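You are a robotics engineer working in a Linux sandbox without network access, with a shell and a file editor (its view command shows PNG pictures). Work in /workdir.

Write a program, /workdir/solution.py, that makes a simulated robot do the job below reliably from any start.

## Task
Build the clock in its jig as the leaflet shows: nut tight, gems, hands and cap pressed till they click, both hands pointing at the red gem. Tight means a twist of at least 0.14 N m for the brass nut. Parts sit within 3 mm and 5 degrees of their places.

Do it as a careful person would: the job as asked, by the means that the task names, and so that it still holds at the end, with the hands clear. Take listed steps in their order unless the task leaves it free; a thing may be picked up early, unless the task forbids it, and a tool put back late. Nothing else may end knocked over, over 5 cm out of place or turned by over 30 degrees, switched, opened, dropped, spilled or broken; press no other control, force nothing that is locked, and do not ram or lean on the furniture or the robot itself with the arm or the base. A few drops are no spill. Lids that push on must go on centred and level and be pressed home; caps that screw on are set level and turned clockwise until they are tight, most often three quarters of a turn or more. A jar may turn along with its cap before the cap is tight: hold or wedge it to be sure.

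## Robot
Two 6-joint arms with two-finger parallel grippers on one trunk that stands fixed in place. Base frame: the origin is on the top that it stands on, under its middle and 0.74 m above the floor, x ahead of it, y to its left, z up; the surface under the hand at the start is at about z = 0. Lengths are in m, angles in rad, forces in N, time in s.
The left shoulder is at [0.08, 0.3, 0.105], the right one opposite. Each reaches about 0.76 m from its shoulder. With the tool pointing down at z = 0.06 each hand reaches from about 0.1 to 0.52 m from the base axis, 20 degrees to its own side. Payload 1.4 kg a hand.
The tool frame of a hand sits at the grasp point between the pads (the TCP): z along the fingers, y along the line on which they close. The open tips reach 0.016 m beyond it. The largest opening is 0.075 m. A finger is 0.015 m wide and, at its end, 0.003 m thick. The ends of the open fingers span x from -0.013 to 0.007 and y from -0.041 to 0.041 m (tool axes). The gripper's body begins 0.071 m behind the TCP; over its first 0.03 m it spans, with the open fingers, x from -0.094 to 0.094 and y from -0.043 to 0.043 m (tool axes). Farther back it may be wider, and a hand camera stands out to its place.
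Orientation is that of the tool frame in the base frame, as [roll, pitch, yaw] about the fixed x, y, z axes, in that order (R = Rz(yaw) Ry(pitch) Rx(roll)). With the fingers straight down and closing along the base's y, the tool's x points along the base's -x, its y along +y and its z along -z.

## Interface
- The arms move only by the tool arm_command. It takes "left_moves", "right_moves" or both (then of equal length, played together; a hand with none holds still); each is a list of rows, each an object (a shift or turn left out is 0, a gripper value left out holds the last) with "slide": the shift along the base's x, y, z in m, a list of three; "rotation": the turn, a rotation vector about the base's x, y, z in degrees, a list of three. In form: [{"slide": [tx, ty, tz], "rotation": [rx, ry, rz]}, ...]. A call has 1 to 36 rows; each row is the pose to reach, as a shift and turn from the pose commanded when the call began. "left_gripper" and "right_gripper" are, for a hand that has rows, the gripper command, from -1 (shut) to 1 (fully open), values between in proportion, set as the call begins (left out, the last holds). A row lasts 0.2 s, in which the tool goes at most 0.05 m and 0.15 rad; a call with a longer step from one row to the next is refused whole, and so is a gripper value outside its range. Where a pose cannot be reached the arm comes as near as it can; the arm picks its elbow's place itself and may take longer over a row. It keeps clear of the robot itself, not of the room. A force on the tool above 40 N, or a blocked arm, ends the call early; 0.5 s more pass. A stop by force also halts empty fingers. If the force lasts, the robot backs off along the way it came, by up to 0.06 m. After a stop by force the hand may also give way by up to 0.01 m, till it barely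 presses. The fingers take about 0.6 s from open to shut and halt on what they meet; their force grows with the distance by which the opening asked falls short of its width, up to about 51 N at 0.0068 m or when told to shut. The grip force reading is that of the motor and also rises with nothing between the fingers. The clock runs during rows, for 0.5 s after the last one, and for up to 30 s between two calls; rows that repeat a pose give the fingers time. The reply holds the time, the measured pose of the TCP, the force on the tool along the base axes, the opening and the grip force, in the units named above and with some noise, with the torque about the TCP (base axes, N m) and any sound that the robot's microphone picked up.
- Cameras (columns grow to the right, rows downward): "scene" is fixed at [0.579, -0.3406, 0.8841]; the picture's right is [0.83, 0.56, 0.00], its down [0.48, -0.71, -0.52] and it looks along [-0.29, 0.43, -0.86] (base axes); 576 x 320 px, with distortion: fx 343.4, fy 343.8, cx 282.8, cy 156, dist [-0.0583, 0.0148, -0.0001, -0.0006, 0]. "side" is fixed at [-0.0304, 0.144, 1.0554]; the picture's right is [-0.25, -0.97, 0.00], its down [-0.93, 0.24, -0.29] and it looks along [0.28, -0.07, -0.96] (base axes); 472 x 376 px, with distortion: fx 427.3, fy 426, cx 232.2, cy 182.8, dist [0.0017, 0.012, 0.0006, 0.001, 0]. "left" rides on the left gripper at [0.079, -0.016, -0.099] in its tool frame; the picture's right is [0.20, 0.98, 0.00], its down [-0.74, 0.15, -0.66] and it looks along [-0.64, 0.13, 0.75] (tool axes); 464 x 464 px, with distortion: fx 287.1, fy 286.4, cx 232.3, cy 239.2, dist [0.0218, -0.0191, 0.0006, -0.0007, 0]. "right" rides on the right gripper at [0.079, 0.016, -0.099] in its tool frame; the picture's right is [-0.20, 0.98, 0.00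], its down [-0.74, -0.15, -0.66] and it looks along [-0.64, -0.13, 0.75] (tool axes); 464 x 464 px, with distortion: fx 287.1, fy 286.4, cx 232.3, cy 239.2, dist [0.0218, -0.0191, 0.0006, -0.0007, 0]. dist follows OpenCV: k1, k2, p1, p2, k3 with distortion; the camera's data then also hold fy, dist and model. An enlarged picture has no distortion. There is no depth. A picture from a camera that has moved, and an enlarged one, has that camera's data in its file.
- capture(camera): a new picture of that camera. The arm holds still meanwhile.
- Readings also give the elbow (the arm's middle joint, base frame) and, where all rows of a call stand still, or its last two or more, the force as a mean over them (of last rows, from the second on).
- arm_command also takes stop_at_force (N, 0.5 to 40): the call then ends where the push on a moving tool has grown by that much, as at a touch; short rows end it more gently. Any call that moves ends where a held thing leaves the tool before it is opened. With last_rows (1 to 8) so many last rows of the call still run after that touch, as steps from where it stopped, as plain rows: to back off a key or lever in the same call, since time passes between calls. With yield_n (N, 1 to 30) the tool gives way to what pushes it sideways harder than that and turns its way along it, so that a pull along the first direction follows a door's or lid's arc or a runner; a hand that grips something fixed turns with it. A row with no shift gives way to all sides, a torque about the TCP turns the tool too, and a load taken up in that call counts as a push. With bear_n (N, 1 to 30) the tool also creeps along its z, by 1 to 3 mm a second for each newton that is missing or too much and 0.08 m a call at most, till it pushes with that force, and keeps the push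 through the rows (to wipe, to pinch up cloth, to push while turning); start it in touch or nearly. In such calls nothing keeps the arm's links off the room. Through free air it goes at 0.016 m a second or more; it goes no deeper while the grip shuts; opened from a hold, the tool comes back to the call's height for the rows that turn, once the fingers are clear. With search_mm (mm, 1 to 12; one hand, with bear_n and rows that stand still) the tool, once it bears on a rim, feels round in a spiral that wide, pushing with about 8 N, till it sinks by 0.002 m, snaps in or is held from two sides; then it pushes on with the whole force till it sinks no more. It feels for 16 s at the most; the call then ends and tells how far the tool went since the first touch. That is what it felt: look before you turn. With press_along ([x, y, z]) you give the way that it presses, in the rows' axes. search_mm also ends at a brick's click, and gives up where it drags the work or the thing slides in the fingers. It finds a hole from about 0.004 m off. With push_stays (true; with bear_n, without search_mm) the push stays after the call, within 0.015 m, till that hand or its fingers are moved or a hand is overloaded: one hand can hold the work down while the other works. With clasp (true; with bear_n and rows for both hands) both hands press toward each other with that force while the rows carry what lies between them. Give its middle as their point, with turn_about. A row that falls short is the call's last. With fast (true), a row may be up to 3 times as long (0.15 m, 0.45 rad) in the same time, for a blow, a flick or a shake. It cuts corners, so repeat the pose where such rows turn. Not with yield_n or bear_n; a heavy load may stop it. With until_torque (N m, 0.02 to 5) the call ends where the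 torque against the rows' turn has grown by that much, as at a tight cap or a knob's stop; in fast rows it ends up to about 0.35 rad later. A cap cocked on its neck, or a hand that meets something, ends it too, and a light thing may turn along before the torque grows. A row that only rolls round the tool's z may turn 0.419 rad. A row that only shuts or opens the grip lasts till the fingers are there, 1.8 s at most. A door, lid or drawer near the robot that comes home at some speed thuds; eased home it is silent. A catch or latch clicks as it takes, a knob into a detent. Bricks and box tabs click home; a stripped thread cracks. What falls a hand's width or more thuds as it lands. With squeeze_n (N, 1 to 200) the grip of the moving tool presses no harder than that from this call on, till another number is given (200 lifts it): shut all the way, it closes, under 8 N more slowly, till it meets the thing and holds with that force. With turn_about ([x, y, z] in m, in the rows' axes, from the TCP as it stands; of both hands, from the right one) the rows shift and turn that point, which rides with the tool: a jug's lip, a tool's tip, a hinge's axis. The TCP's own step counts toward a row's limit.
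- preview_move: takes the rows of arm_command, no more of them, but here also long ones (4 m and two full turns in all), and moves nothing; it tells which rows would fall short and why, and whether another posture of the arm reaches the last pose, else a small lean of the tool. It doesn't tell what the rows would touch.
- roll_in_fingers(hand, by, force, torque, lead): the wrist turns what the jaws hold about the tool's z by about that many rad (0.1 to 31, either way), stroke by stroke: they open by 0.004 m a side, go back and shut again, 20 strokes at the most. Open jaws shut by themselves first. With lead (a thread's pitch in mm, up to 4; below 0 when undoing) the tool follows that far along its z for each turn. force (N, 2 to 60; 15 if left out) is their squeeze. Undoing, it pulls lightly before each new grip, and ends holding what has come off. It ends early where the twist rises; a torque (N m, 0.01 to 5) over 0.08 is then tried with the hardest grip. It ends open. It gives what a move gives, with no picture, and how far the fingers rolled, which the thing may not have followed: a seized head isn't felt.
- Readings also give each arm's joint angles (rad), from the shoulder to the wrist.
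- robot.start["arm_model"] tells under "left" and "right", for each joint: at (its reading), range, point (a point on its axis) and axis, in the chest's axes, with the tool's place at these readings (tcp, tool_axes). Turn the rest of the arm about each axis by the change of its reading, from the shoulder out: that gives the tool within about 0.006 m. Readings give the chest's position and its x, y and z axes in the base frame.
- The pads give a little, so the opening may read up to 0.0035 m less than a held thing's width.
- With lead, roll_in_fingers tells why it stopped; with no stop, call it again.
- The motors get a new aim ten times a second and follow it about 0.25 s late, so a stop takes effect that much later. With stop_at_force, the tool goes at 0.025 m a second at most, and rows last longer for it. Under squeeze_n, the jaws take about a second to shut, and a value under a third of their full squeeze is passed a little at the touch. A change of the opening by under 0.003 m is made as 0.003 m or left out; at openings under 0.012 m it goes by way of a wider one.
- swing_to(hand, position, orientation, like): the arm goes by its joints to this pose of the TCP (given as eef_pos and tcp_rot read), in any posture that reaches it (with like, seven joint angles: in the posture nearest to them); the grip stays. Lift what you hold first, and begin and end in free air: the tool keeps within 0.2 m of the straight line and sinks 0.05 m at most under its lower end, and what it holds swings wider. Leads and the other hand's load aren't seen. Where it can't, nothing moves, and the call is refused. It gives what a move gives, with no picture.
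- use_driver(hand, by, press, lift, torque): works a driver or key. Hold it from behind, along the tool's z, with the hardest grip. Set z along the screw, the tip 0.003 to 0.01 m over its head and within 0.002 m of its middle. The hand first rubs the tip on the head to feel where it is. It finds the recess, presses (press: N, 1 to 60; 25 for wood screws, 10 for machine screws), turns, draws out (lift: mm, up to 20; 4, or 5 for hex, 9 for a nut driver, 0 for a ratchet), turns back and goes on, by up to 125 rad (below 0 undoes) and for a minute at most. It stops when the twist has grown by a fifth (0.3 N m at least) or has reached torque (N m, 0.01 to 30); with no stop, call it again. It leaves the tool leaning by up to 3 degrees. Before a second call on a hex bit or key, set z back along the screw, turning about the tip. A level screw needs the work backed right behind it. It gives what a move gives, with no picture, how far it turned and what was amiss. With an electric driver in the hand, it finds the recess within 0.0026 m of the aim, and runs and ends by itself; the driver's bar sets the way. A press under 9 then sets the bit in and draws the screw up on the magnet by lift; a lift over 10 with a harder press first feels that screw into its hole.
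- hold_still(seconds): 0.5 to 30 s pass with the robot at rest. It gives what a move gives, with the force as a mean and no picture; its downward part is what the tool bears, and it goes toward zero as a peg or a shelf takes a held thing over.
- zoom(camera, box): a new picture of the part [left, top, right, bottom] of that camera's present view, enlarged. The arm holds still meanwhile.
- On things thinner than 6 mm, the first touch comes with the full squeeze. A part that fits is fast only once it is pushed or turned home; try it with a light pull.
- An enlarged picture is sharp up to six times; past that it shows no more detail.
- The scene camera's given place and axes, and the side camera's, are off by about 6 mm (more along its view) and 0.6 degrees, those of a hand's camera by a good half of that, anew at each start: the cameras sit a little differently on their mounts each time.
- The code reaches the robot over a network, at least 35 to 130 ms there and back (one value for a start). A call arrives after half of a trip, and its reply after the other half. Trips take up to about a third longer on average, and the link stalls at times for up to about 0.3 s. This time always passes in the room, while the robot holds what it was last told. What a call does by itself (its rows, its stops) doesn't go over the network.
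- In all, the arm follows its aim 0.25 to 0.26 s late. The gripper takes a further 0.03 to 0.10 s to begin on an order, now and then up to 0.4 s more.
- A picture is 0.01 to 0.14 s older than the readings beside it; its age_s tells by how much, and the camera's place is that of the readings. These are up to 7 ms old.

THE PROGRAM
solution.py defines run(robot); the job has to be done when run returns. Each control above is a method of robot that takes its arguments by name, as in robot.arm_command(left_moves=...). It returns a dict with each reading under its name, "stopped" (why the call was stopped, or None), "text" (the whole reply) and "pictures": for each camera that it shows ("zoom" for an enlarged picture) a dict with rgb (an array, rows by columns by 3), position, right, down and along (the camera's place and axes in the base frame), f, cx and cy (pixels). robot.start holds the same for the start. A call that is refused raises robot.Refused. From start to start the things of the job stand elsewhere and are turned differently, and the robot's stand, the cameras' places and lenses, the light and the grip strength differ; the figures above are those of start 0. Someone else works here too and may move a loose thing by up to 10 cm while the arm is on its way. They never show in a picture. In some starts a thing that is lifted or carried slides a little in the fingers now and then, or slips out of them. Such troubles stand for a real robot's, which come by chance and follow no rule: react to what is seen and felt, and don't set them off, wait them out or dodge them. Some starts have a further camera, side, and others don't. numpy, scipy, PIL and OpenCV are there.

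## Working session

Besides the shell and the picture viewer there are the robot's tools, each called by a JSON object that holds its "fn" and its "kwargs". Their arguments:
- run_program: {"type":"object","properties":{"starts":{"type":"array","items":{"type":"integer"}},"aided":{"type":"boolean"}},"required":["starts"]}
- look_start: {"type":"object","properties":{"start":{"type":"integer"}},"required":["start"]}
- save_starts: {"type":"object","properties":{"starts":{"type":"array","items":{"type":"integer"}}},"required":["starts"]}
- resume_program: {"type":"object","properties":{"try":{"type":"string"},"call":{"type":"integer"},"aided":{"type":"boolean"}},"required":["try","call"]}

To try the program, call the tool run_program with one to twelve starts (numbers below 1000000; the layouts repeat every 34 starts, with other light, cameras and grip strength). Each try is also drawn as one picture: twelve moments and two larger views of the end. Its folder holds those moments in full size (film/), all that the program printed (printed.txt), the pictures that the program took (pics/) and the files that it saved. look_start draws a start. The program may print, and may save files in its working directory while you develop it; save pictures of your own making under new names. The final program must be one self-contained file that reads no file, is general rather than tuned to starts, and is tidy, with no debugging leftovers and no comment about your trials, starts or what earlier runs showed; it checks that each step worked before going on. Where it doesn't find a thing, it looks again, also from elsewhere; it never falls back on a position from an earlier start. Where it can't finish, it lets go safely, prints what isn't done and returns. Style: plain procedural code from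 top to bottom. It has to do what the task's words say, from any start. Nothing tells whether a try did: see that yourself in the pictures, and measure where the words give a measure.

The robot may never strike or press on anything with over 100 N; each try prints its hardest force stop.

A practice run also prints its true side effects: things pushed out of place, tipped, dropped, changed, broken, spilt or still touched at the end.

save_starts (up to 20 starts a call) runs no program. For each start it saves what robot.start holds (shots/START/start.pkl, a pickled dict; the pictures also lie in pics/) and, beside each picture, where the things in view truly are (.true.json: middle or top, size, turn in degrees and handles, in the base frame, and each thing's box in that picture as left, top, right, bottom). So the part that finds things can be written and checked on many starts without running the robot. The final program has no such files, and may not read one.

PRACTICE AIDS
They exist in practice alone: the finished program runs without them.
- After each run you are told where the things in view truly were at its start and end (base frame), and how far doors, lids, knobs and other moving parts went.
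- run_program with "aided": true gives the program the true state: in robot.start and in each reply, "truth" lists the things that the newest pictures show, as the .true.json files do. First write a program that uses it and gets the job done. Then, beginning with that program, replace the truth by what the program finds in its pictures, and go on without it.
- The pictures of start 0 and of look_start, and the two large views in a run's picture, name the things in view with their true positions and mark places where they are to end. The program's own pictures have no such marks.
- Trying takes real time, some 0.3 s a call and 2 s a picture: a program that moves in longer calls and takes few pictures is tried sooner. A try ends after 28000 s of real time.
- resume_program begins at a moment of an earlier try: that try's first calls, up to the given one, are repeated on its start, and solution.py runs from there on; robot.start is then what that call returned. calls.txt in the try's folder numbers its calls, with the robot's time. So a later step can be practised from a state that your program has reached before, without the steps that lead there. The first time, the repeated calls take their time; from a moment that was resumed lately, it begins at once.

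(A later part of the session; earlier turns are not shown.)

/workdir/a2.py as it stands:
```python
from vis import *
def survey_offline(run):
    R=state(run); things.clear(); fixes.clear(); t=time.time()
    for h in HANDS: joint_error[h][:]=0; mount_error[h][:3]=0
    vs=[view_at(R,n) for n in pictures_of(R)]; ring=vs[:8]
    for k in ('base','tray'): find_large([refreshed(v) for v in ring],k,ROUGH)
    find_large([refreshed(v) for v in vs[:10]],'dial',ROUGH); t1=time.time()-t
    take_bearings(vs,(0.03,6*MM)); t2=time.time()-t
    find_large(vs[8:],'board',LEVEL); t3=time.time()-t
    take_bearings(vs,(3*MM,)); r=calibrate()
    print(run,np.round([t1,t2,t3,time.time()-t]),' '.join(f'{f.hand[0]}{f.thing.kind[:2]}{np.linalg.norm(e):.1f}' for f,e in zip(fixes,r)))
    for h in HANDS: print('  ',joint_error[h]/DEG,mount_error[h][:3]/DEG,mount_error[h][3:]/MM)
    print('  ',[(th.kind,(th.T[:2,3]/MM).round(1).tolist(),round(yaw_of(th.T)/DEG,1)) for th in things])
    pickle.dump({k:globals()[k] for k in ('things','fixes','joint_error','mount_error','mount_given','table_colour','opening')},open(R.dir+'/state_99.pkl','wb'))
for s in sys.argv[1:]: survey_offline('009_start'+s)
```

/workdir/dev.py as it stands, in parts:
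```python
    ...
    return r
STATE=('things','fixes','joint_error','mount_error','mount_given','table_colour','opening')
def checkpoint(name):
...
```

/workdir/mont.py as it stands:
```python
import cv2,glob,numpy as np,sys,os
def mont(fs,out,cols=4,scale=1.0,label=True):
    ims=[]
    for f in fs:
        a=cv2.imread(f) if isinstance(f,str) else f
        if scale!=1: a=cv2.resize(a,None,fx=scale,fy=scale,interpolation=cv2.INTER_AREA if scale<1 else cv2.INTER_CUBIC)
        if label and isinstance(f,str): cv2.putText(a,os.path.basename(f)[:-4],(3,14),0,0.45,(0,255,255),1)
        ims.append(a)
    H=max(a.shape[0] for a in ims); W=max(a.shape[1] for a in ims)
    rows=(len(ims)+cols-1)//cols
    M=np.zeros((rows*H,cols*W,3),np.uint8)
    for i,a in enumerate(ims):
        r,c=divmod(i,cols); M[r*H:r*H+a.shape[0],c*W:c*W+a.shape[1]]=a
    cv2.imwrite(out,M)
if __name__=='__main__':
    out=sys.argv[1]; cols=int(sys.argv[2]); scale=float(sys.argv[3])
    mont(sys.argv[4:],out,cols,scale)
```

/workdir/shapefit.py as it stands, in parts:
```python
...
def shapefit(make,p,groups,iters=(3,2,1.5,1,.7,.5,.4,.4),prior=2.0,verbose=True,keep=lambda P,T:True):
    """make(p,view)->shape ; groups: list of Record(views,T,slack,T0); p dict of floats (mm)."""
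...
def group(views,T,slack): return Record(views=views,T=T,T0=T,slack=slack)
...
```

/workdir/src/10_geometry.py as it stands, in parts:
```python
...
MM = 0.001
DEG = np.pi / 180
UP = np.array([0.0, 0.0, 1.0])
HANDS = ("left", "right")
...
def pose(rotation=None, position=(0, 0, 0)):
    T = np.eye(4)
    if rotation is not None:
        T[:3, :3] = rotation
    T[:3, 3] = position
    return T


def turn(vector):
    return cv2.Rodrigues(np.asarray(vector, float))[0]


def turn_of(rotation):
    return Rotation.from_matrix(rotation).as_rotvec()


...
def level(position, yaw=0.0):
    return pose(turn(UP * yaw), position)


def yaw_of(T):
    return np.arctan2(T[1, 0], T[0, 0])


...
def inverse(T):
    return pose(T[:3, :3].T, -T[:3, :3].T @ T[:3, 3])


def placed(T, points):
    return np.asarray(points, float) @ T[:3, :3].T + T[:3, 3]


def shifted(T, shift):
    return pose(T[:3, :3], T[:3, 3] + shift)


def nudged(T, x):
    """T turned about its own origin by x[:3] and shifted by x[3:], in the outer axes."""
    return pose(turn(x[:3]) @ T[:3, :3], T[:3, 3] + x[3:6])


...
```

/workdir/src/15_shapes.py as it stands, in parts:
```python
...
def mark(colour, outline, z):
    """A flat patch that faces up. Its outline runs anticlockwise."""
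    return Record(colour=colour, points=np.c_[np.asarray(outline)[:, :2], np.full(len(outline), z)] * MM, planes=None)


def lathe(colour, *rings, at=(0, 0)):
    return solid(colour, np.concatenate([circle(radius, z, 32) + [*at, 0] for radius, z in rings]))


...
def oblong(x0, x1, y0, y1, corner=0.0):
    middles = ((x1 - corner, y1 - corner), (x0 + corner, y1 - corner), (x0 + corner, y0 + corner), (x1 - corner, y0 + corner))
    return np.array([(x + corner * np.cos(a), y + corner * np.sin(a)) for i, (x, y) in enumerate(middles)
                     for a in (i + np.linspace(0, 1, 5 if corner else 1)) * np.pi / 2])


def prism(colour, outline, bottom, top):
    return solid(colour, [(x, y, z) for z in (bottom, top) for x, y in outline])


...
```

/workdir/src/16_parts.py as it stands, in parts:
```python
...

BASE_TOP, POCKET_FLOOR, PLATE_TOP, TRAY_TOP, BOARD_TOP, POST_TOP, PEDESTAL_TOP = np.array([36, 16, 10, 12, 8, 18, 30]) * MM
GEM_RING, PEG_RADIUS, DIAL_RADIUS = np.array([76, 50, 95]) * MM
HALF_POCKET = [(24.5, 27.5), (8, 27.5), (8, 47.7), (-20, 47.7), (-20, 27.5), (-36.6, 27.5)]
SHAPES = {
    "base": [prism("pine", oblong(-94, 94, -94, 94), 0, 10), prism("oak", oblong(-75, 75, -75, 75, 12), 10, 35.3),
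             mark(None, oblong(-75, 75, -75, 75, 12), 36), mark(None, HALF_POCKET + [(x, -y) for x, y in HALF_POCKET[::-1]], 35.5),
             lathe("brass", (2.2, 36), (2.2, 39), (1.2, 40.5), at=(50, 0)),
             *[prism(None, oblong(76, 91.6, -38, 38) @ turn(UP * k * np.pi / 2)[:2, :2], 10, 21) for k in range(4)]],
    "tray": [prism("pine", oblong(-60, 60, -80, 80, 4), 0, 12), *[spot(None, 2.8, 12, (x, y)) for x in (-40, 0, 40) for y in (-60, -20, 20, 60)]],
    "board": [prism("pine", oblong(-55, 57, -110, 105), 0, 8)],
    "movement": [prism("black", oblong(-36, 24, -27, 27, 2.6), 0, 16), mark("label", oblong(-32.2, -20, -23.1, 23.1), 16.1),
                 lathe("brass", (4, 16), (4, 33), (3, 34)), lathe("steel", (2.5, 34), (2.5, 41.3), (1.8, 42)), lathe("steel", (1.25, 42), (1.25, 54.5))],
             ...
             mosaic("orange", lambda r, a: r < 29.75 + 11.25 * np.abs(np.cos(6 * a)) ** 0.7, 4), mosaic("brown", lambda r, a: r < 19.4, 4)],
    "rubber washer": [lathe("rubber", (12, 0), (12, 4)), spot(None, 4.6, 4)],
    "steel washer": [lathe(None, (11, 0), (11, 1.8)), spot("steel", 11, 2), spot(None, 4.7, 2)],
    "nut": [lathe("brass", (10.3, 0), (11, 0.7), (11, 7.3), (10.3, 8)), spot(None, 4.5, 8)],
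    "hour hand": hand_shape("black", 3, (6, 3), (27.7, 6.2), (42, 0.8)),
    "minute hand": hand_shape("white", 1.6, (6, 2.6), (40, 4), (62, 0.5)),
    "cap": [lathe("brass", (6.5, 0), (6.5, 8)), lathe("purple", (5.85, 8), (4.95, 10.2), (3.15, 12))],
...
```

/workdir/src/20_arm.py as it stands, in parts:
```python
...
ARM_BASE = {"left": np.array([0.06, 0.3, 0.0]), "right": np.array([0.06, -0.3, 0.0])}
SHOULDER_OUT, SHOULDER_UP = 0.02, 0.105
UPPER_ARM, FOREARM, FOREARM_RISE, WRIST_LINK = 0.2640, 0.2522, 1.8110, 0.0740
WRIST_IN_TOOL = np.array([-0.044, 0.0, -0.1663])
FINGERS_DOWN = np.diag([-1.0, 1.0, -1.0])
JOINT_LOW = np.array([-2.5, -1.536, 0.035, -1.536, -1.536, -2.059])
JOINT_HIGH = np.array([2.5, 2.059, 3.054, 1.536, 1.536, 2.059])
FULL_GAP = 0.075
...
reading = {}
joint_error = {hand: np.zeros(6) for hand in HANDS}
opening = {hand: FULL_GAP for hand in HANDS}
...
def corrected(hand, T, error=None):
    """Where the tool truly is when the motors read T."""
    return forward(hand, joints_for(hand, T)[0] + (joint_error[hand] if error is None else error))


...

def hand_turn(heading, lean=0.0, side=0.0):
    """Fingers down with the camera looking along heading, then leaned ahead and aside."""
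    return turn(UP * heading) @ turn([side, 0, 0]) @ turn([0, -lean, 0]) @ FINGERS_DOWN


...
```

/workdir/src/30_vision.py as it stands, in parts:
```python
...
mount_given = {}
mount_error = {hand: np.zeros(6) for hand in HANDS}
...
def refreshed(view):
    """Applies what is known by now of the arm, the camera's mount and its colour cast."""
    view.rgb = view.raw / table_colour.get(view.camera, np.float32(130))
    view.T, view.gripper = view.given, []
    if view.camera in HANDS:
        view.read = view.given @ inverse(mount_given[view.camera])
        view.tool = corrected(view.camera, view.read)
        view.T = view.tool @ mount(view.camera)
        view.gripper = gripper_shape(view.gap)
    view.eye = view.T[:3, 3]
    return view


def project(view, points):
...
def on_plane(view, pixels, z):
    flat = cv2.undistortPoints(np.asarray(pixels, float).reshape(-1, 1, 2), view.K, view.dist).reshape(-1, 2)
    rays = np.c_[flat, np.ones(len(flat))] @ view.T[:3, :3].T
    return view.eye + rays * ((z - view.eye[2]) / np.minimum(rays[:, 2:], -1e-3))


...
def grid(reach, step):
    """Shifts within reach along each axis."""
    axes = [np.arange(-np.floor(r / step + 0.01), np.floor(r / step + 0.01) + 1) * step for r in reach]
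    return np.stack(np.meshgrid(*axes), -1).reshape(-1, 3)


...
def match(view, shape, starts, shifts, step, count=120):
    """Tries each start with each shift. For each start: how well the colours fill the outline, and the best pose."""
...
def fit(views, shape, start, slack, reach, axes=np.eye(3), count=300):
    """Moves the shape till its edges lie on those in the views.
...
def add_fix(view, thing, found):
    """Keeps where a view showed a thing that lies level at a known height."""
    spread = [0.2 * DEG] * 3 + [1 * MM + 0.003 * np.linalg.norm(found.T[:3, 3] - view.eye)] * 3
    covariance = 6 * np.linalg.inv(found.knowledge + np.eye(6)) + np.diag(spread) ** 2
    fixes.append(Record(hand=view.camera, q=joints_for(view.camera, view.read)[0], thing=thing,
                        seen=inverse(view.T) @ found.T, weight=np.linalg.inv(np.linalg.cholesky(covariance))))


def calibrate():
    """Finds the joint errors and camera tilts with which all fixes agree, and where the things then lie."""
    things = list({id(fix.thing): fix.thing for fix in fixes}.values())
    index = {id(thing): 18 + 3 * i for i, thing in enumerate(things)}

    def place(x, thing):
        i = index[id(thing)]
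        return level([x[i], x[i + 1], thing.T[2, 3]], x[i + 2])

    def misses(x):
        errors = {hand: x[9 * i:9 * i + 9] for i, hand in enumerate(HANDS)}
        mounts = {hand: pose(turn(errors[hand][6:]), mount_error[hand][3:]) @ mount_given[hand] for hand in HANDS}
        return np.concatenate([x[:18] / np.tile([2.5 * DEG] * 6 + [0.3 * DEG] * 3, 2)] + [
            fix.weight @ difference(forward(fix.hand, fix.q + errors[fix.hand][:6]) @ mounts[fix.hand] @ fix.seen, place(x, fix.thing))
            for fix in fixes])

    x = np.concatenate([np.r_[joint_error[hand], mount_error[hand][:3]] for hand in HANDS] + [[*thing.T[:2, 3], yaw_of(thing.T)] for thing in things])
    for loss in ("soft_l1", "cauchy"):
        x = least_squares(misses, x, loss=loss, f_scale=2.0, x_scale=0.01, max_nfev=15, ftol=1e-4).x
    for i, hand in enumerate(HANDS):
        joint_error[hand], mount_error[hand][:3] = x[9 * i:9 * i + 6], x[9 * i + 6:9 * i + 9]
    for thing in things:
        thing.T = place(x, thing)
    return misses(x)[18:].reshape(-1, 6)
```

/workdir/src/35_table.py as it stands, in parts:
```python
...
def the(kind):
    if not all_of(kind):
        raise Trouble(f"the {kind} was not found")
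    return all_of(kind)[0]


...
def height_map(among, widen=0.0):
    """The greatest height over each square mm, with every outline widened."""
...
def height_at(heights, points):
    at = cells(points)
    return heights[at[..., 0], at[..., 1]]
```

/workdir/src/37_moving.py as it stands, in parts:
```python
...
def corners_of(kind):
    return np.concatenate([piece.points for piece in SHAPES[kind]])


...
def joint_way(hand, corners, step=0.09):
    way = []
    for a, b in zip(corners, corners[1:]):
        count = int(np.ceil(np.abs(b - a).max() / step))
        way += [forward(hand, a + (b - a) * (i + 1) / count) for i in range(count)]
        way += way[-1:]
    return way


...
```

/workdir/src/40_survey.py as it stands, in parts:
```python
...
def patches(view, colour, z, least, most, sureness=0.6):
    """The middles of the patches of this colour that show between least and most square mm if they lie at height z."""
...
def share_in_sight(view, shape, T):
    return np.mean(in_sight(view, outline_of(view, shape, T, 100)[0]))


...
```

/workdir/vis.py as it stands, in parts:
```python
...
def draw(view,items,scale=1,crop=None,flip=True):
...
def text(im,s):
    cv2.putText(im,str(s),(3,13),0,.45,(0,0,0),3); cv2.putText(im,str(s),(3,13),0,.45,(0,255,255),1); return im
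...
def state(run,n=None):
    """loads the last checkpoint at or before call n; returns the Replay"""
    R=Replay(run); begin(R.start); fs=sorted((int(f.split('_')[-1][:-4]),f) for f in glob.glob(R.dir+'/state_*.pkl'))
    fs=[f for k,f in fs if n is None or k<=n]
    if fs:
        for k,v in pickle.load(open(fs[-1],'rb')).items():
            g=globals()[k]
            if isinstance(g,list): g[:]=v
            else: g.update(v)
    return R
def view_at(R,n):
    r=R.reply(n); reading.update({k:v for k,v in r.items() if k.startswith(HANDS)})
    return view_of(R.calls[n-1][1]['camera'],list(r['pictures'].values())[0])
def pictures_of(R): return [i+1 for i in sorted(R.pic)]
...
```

```bash
cd /workdir && python3 - <<'E'
s=open('src/20_arm.py').read()
a=s.index('joint_error = {'); b=s.index('def hand_turn')
s=s[:a]+'''arm_error = {hand: np.zeros(12) for hand in HANDS}  # of the six joints, then the turn and shift of the arm's foot
opening = {hand: FULL_GAP for hand in HANDS}


def forward(q):
    """The tool's pose from the arm's foot. q: bearing, shoulder, elbow, wrist pitch, swing, roll."""
    rises = np.array([np.pi / 2 - q[1], FOREARM_RISE - q[1] - q[2], np.pi / 2 - q[1] - q[2] - q[3]])
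    out, up = SHOULDER_OUT + LINKS @ np.cos(rises), SHOULDER_UP + LINKS @ np.sin(rises)
    R = turn(UP * q[0]) @ turn([0, q[1] + q[2] + q[3] - np.pi, 0]) @ turn([q[4], 0, 0]) @ turn(UP * q[5]) @ FINGERS_DOWN
    return pose(R, [out * np.cos(q[0]), out * np.sin(q[0]), up] - R @ WRIST_IN_TOOL)


def backward(T):
    """The joint angles for a pose from the arm's foot, and the room left before the elbow is nearly straight."""
    upper, fore, link = LINKS
    wrist = placed(T, WRIST_IN_TOOL)
    bearing = np.arctan2(wrist[1], wrist[0])
    R = turn(-UP * bearing) @ T[:3, :3] @ FINGERS_DOWN
    pitch, swing, roll = np.arctan2(R[0, 2], R[2, 2]), -np.arcsin(np.clip(R[1, 2], -1, 1)), np.arctan2(R[1, 0], R[1, 1])
    out = np.hypot(wrist[0], wrist[1]) - SHOULDER_OUT + link * np.sin(pitch)
    up = wrist[2] - SHOULDER_UP + link * np.cos(pitch)
    span = np.hypot(out, up)
    at_shoulder = np.arccos(np.clip((upper ** 2 + span ** 2 - fore ** 2) / (2 * upper * span), -1, 1))
    at_wrist = np.arccos(np.clip((fore ** 2 + span ** 2 - upper ** 2) / (2 * fore * span), -1, 1))
    shoulder = np.pi / 2 - np.arctan2(up, out) - at_shoulder
    elbow = FOREARM_RISE - np.pi / 2 + at_shoulder + at_wrist
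    stretch = at_shoulder + at_wrist - 0.3 - 10 * max(span - upper - fore, 0)
    return np.array([bearing, shoulder, elbow, pitch + np.pi - shoulder - elbow, swing, roll]), stretch


def foot_of(hand, error):
    return nudged(pose(None, ARM_BASE[hand]), error[6:])


def pose_at(hand, q):
    """Where the tool truly is when the motors stand at q."""
    return foot_of(hand, arm_error[hand]) @ forward(q + arm_error[hand][:6])


def joints_for(hand, T):
    """The motor angles that put the tool at T, and the room left to the nearest limit (below 0: out of reach)."""
    q, stretch = backward(inverse(foot_of(hand, arm_error[hand])) @ T)
    q -= arm_error[hand][:6]
    return q, min(np.min(q - JOINT_LOW), np.min(JOINT_HIGH - q), stretch)


def motor_angles(hand, read):
    return backward(shifted(read, -ARM_BASE[hand]))[0]


def as_read(hand, T):
    return shifted(forward(joints_for(hand, T)[0]), ARM_BASE[hand])


def read_pose(hand):
    return pose(Rotation.from_euler("xyz", reading[hand + "_tcp_rot"]).as_matrix(), reading[hand + "_eef_pos"])


def tool(hand):
    return pose_at(hand, motor_angles(hand, read_pose(hand)))


'''+s[b:]
s=s.replace("UPPER_ARM, FOREARM, FOREARM_RISE, WRIST_LINK = 0.2640, 0.2522, 1.8110, 0.0740","LINKS, FOREARM_RISE = np.array([0.2640, 0.2522, 0.0740]), 1.8110")
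s="\n\n"+s
open('src/20_arm.py','w').write(s)
s=open('src/30_vision.py').read()
s=s.replace('''        view.read = view.given @ inverse(mount_given[view.camera])
        view.tool = corrected(view.camera, view.read)
''','''        view.q = motor_angles(view.camera, view.given @ inverse(mount_given[view.camera]))
        view.tool = pose_at(view.camera, view.q)
''')
s=s.replace("q=joints_for(view.camera, view.read)[0]","q=view.q")
a=s.index('def calibrate')
s=s[:a]+'''def calibrate():
    """Finds the errors of the arms and the tilts of their cameras with which all fixes agree, and where the things then lie."""
    seen = list({id(fix.thing): fix.thing for fix in fixes}.values())
    index = {id(thing): 30 + 3 * i for i, thing in enumerate(seen)}
    likely = np.tile(np.r_[[2.5 * DEG] * 6, [0.8 * DEG] * 2, 0.1 * DEG, [4 * MM] * 3, [0.3 * DEG] * 3], 2)

    def place(x, thing):
        i = index[id(thing)]
        return level([x[i], x[i + 1], thing.T[2, 3]], x[i + 2])

    def misses(x):
        errors = {hand: x[15 * i:15 * i + 15] for i, hand in enumerate(HANDS)}
        feet = {hand: foot_of(hand, errors[hand][:12]) for hand in HANDS}
        mounts = {hand: pose(turn(errors[hand][12:]), mount_error[hand][3:]) @ mount_given[hand] for hand in HANDS}
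        shown = np.array([feet[fix.hand] @ forward(fix.q + errors[fix.hand][:6]) @ mounts[fix.hand] @ fix.seen for fix in fixes])
        meant = np.array([place(x, fix.thing) for fix in fixes])
        apart = np.c_[turn_of(shown[:, :3, :3] @ meant[:, :3, :3].transpose(0, 2, 1)), (shown - meant)[:, :3, 3]]
        return np.concatenate([x[:30] / likely] + [fix.weight @ d for fix, d in zip(fixes, apart)])

    if not fixes:
        return
    x = np.concatenate([np.r_[arm_error[hand], mount_error[hand][:3]] for hand in HANDS] + [[*thing.T[:2, 3], yaw_of(thing.T)] for thing in seen])
    for loss in ("soft_l1", "cauchy"):
        x = least_squares(misses, x, loss=loss, f_scale=2.0, x_scale=0.01, max_nfev=15, ftol=1e-4).x
    for i, hand in enumerate(HANDS):
        arm_error[hand], mount_error[hand][:3] = x[15 * i:15 * i + 12], x[15 * i + 12:15 * i + 15]
    for thing in seen:
        thing.T = place(x, thing)
    return misses(x)[30:].reshape(-1, 6)
'''
open('src/30_vision.py','w').write(s)
s=open('src/37_moving.py').read()
s=s.replace("forward(hand, ","pose_at(hand, ")
open('src/37_moving.py','w').write(s)
s=open('src/16_parts.py').read()
s=s.replace("np.array([36, 16, 10, 12, 8, 18, 30])","np.array([40, 20, 14, 12, 8, 18, 30])")
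a=s.index('    "base": ['); b=s.index('    "tray"')
s=s[:a]+'''    "base": [prism("pine", oblong(-94, 94, -94, 94), 4, 14), prism("oak", oblong(-75, 75, -75, 75, 12), 14, 39.3),
             mark(None, oblong(-75, 75, -75, 75, 12), 40), mark(None, HALF_POCKET + [(x, -y) for x, y in HALF_POCKET[::-1]], 39.5),
             lathe("brass", (2.2, 40), (2.2, 43), (1.2, 44.5), at=(50, 0)),
             *[prism(None, oblong(76, 91.6, -38, 38) @ turn(UP * k * np.pi / 2)[:2, :2], 14, 25) for k in range(4)]],
'''+s[b:]
open('src/16_parts.py','w').write(s)
E
sed -i "s/'joint_error'/'arm_error'/" dev.py a2.py; sed -i "s/joint_error\[h\]\[:\]=0/arm_error[h][:]=0/; s/joint_error\[h\]\/DEG,/arm_error[h][:9]\/DEG,arm_error[h][9:]\/MM,/" a2.py; sed -i "s/            g=globals()\[k\]/            g=globals().get(k,{})/" vis.py
(python3 a2.py 0 6 19 > /tmp/o1 2>&1 &) ; python3 a2.py 27 14 25 | grep -v "^   \[ \|^   \[-" | sed 's/np.float64//g'; sleep 5; cat /tmp/o1 | sed 's/np.float64//g'
cat > a1.py <<'E'
from vis import *
R=state(sys.argv[1]); ims=[]
for n in eval(sys.argv[2]):
    v=view_at(R,n); ims.append(text(draw(v,[(SHAPES[t.kind],t.T) for t in things if (t.T[:3,3]-v.eye)@v.T[:3,2]>.1]),n))
mont(ims,'v/a.png',4)
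E
python3 a1.py 009_start0 "[7,31,35,44]"
```

```text
009_start27 [ 4.  7.  9. 11.] lba1.3 ltr1.4 lba1.8 ldi0.6 ldi0.8 rtr0.7 rtr1.4 rbo0.4 ldi0.7 ldi0.8 lba1.6 ltr1.1 lba1.5 ltr1.4 lbo3.9 lbo4.0 rtr0.7 rbo3.4 rtr1.0 rbo0.9 rbo1.6 rba0.7 rbo1.6
   [('base', [329.9, 134.6], (0.4)), ('tray', [287.4, -101.4], (0.5)), ('dial', [343.5, 420.0], (-0.9)), ('board', [479.8, -145.2], (24.3))]
009_start14 [ 5.  9. 11. 15.] lba1.7 ltr1.1 lba2.1 ldi1.3 ldi0.5 rtr0.9 rtr1.6 rbo0.6 ldi0.7 ldi0.5 lba1.1 ltr0.8 lba1.5 ltr1.6 lbo2.2 lbo4.6 rtr1.1 rbo1.3 rtr1.0 rbo1.1 rbo1.7 rba1.7 rbo0.8
   [('base', [321.7, 130.8], (-0.1)), ('tray', [277.0, -105.8], (0.0)), ('dial', [369.2, 400.3], (-30.7)), ('board', [430.9, -132.5], (2.1))]
009_start25 [ 4. 10. 12. 14.] ltr1.4 lba0.6 ltr1.2 lba1.9 ldi0.8 ldi0.4 rtr1.0 rtr5.3 rbo0.5 ldi1.3 ldi1.3 lba1.4 ltr1.3 lbo1.5 lba0.9 ltr2.1 lbo4.8 rtr1.7 rbo1.6 rtr1.2 rbo6.7 rbo1.4
   [('base', [329.8, 224.4], (-1.0)), ('tray', [282.2, -9.2], (-1.0)), ('dial', [383.8, 476.4], (4.4)), ('board', [436.9, -36.6], (1.8))]
009_start0 [ 4.  8. 10. 12.] lba1.9 ltr0.9 lba1.4 ldi1.0 ldi0.9 rtr0.7 rtr1.6 rbo0.7 ldi0.7 ldi1.0 lba0.9 ltr1.2 lba1.2 ltr1.9 lbo2.9 lbo4.3 rtr1.9 rbo1.5 rtr1.0 rbo1.3 rbo1.5 rba1.7 rbo1.4
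   [ 1.22  1.47  0.31  2.88 -1.37 -0.42  0.05 -1.42  0.  ] [0.6  2.   0.05] [-0.35 -0.13 -0.04] [-2.25  2.22  3.64]
   [ 0.97  1.87 -1.18  2.22  0.15  0.15  0.29 -0.67  0.  ] [-0.6  -2.   -0.88] [-0.16  0.23 -0.03] [ 4.99 -1.18 -1.93]
   [('base', [323.7, 135.0], (0.9)), ('tray', [283.4, -100.9], (1.0)), ('dial', [307.5, 433.8], (14.6)), ('board', [444.6, -110.1], (0.9))]
009_start6 [ 4.  8. 10. 14.] ltr1.0 lba2.2 ltr2.1 lbo1.1 lba1.6 ldi1.2 ldi0.8 rtr1.8 ldi0.8 ldi0.5 lba1.0 lba2.1 ltr1.1 lbo2.0 lbo2.0 rtr0.8 rba1.1 rtr1.5 rbo1.4 rbo2.3
   [-0.66  0.73 -0.36  1.39 -0.38 -1.59 -0.06 -0.53 -0.  ] [-0.11  0.14 -0.32] [ 0.14 -0.24 -0.02] [ 1.79 -1.1  -5.24]
   [ 0.31  1.27 -0.63  4.5  -3.57 -2.73  0.33  0.04  0.  ] [ 0.11 -0.14  0.55] [-0.14  0.02 -0.  ] [ 1.14  1.57 -2.62]
   [('base', [330.8, 326.7], (-0.9)), ('tray', [287.0, 97.2], (-4.0)), ('dial', [363.5, 629.3], (-10.5)), ('board', [445.7, 79.5], (-1.1))]
009_start19 [ 6. 10. 12. 13.] lba2.3 ltr1.9 lba2.5 rba1.3 rtr1.0 rbo1.3 rtr2.4 lba1.4 ltr1.5 lbo2.2 lba1.1 ltr1.7 lbo2.2 lbo1.9 rtr1.1 rbo2.3 rtr1.6 rbo1.1 rbo2.0 rba1.6
   [ 1.11  0.95  0.1   2.83 -2.61  3.24  0.88 -1.13  0.  ] [0.37 2.3  0.94] [-0.06 -0.1  -0.03] [0.38 1.58 3.92]
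   [ 0.24  1.66  0.21  1.51 -0.86  1.78  0.38 -1.26  0.  ] [-0.37 -2.3  -0.37] [ 0.3  -0.12  0.01] [-5.59  2.59  4.66]
   [('base', [325.1, 26.1], (0.1)), ('tray', [282.1, -210.0], (0.1)), ('board', [443.6, -219.4], (0.0))]
```

View /workdir/v/a.png

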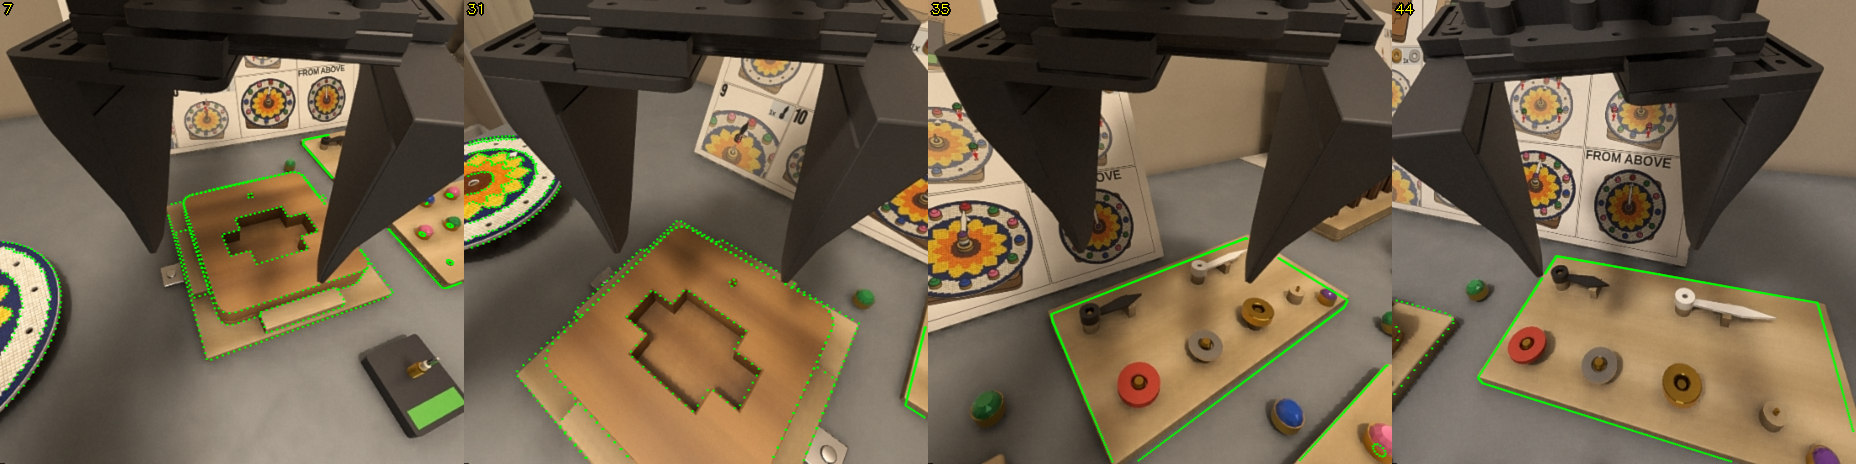

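```bash
cd /workdir && cat > a4.py <<'E'
from shapefit import *
for s in (0,14,25,27):
    R=state(f'009_start{s}'); b=the('board'); G=[]
    for n in pictures_of(R)[8:]:
        v=view_at(R,n)
        if (b.T[:3,3]-v.eye)@v.T[:3,2]>.1 and np.linalg.norm(b.T[:3,3]-v.eye)<.3 and share_in_sight(v,SHAPES['board'],b.T)>.5: G.append(group([v],b.T,[.3*DEG]*2+[1*DEG,.004,.004,.0007]))
    p=shapefit(lambda p,v:[prism('pine',oblong(-p['hx'],p['hx'],-p['hy'],p['hy']),0,p['h'])],dict(hx=56,hy=110,h=8),G,iters=(6,5,3,2,1.5,1,.7),prior=5)
    for g in G:
        v=g.views[0]; ps=patches(v,'rubber',0.022,150,800)
        print([ (placed(inverse(g.T),q)/MM).round(1).tolist() for q in ps if np.linalg.norm(q-g.T[:3,3])<.11])
E
python3 a4.py
```

```text
q [0.92 0.94 0.89 0.86] 
 {'hx': 56.68, 'hy': 111.27, 'h': 7.48}
[[-36.0, 85.9, 20.8]]
[[-36.9, 82.0, 22.9]]
[[-34.6, 81.3, 21.9]]
[[-35.1, 76.2, 21.7]]
q [0.89 0.92 0.88 0.58] 
 {'hx': 56.39, 'hy': 110.77, 'h': 8.03}
[[-35.9, 85.2, 21.1]]
[[-35.9, 82.6, 21.9]]
[[-33.6, 81.9, 21.2]]
[[-37.8, 80.0, 23.3]]
q [0.91 0.94 0.17] 
 {'hx': 56.97, 'hy': 111.77, 'h': 7.71}
[[-36.0, 86.1, 20.8]]
[[-37.0, 82.0, 22.2]]
[[-24.5, 79.7, 22.5]]
q [0.9  0.91 0.95] 
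 {'hx': 56.22, 'hy': 110.81, 'h': 8.57}
[[-35.5, 86.0, 20.7]]
[[-36.1, 83.5, 22.1]]
[[-35.5, 82.1, 22.1]]
```

```bash
cd /workdir && sed -i 's/"board": \[prism("pine", oblong(-55, 57, -110, 105), 0, 8)\]/"board": [prism("pine", oblong(-56, 56, -111, 111), 0, 8)]/' src/16_parts.py && cat > src/45_small.py <<'E'


# ---------------------------------------------------------------- finding the small parts

GEMS = {"red gem": 1, "blue gem": 3, "green gem": 4, "pink gem": 4}
# Colour by which a part is first spotted, least and most square mm of it, tilts in degrees at which the part may rest.
SMALL = {
    "movement": ("label", 150, 1000, [0]),
    "rubber washer": ("rubber", 200, 700, [0]),
    "steel washer": ("steel", 100, 500, [0]),
    "nut": ("brass", 130, 700, [0]),
    "hour hand": ("black", 150, 900, [0]),
    "minute hand": ("white", 150, 900, [0]),
    "cap": ("purple", 15, 200, [0, 90, 125, 180]),
    **{kind: (kind.split()[0], 20, 300, [0, 31, 90, 118, 134, 180]) for kind in GEMS},
}
POINTED = ("movement", "hour hand", "minute hand")


def waist(kind):
    """The middle of the band by which the part is gripped, in its own frame."""
    return UP * {"movement": 25, "rubber washer": 2, "steel washer": 1}.get(kind, 4) * MM


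def centre(thing):
    return placed(thing.T, waist(thing.kind))


def resting(kind, point, floor, rotation):
    """The pose with the waist over the point and the lowest corner on the floor."""
    return pose(rotation, [*(point - rotation @ waist(kind))[:2], floor - np.min(corners_of(kind) @ rotation[2])])


def ways_to_rest(view, kind, point, floors, reach):
    """The poses in which the part may lie on the line of sight to the point."""
    pixel, poses = project(view, point), []
    for floor in np.unique(height_at(floors, on_plane(view, pixel, 0.0) * [1, 1, 0] + grid([0.05, 0.05, 0], 0.004))):
        near = on_plane(view, pixel, floor + waist(kind)[2])[0]
        if floor < 0.05 and np.any(height_at(floors, near + grid([reach, reach, 0], reach / 3)) == floor):
            turns = [(tilt, yaw) for tilt in SMALL[kind][3] for yaw in range(0, 360, 12 if kind in POINTED else 30 if tilt % 180 else 360)]
            poses += [resting(kind, near, floor, turn(UP * yaw * DEG) @ turn([0, tilt * DEG, 0])) for tilt, yaw in turns]
            if kind in GEMS and floor > 0:
                poses.append(level([*near[:2], floor]))
    return poses


def fit_small(view, kind, T, slack, reach, axes=np.eye(3)):
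    """Fits the part about its waist."""
    offset = pose(None, waist(kind))
    shape = [Record(colour=piece.colour, points=piece.points - waist(kind),
                    planes=None if piece.planes is None else piece.planes @ offset) for piece in SHAPES[kind]]
    found = fit([view], shape, T @ offset, slack, reach, axes, 200)
    found.T, found.kind = found.T @ inverse(offset), kind
    found.score = match(view, SHAPES[kind], [found.T], np.zeros((1, 3)), 1.2 * MM)[0][0]
    return found


def locate(view, kind, starts, reach):
    """The best fit of a part that lies within reach of one of these poses, or None."""
    step = max(reach / 6, 1.5 * MM)
    ranked = match(view, SHAPES[kind], starts, grid([reach, reach, 0], step), step, 90) if starts else []
    fitted = [fit_small(view, kind, T, [3 * DEG, 3 * DEG, 10 * DEG, 3 * MM, 3 * MM, 1.5 * MM], 1.3 * step) for score, T in ranked[:4] if score > 0.6 * ranked[0][0] > 0.05]
    return max(fitted, key=lambda found: found.quality + found.score, default=None)
E
cat > a5.py <<'E'
from vis import *
ims=[]
for s in sys.argv[1:]:
    R=state('009_start'+s); floors=height_map(things); b=the('board'); t=time.time()
    for n in pictures_of(R)[8:]:
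        v=view_at(R,n)
        for kind in ('rubber washer','steel washer','nut','hour hand','minute hand','cap','movement'):
            for seed in patches(v,SMALL[kind][0],0.018,*SMALL[kind][1:3]):
                if np.linalg.norm(seed-v.eye)>.3 or height_at(floors,seed)>.05: continue
                f=locate(v,kind,ways_to_rest(v,kind,seed,floors,0.02 if kind in POINTED else 0.008),0.03 if kind in POINTED else 0.008)
                if f and f.score>.15:
                    print(s,n,kind,round(f.quality,2),round(f.score,2),(placed(inverse(b.T),f.T[:3,3])/MM).round(1),round(yaw_of(inverse(b.T)@f.T)/DEG))
                    ims.append(text(draw(v,[(SHAPES[kind],f.T)],4,150),f'{kind[:6]} {f.quality:.2f} {f.score:.2f}'))
    print(time.time()-t)
mont(ims[:60],'v/a.png',12)
E
python3 a5.py 0
```

```text
0 24 hour hand 0.3 0.32 [-66.9 551.8  33.7] -106
0 24 minute hand 0.18 0.21 [-142.3  633.7   34. ] -13
0 24 minute hand 0.2 0.21 [-31.2 494.    0.2] -139
0 26 hour hand 0.24 0.24 [-40.7 619.5  -1. ] -74
0 26 minute hand 0.25 0.21 [-119.5  638.2    0.2] -170
0 26 minute hand 0.22 0.21 [-178.2  623.9   -0.2] 17
0 29 hour hand 0.25 0.19 [-44.6 168.3  39.3] 180
0 31 minute hand 0.18 0.16 [-115.7  144.5    8.6] 155
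0 33 rubber washer 0.8 0.84 [-22.8  80.8  10.4] 0
0 33 hour hand 0.16 0.19 [-127.1  120.8    8.2] 131
0 33 hour hand 0.15 0.19 [-127.2  120.5   12.1] 139
0 35 rubber washer 0.84 0.88 [-29.5  78.9  15.9] 1
0 35 steel washer 0.17 0.2 [ 51.3 -50.   -0.4] -1
0 35 nut 0.77 0.45 [-26.2 -28.6   8.8] -3
0 35 hour hand 0.21 0.22 [-102.8   28.9   -0.8] -85
0 35 hour hand 0.32 0.32 [57.1 46.2 19.6] -98
0 35 minute hand 0.72 0.69 [ 30.6 -16.8  16.7] -89
0 35 cap 0.7 0.41 [ -42.3 -103.3   -0.3] 0
0 40 rubber washer 0.84 0.72 [-33.4  83.1  17.8] -1
0 40 nut 0.66 0.41 [-22.8 -19.7   7.4] 2
0 40 hour hand 0.24 0.16 [-175.   153.4   -0.1] 8
0 42 rubber washer 0.78 0.83 [-25.9  87.5   9.9] -4
0 42 steel washer 0.68 0.42 [-31.3  32.4  17.7] -2
0 42 hour hand 0.21 0.19 [-173.9  141.9   15.3] -6
0 44 rubber washer 0.82 0.83 [-31.5  80.4  15.7] 1
0 44 steel washer 0.66 0.58 [-32.   30.2  16.6] -1
0 44 steel washer 0.16 0.16 [40.3 62.5  8. ] -1
0 44 nut 0.76 0.59 [-29.  -19.6   9.3] 3
0 44 hour hand 0.31 0.31 [-88.  152.6  -0.2] -5
0 44 hour hand 0.7 0.48 [39.  93.2  1.4] -89
0 44 minute hand 0.79 0.8 [ 27.3 -14.5  16.7] -90
0 44 cap 0.5 0.28 [-47.8 -90.2   7.6] -2
0 46 rubber washer 0.82 0.8 [-32.2  87.2   9.9] 1
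0 46 steel washer 0.71 0.74 [-31.9  31.3  16.1] 1
0 46 nut 0.76 0.5 [-31.8 -18.   14.8] 1
0 46 hour hand 0.15 0.16 [-103.8   45.4    0.5] -82
0 46 hour hand 0.55 0.46 [30.8 95.5  6.3] -89
0 46 minute hand 0.81 0.84 [ 28.2 -13.2  15.6] -89
0 46 minute hand 0.53 0.41 [109.4  94.1  -0.7] 37
0 50 steel washer 0.6 0.39 [-26.   35.2   9.5] -2
0 50 steel washer 0.25 0.24 [ 44.5 -47.4  -0. ] 5
0 50 hour hand 0.22 0.2 [  42.1 -124.3    0.3] 174
0 50 minute hand 0.77 0.76 [ 37.  -11.6   8.5] -90
8.245415210723877
```

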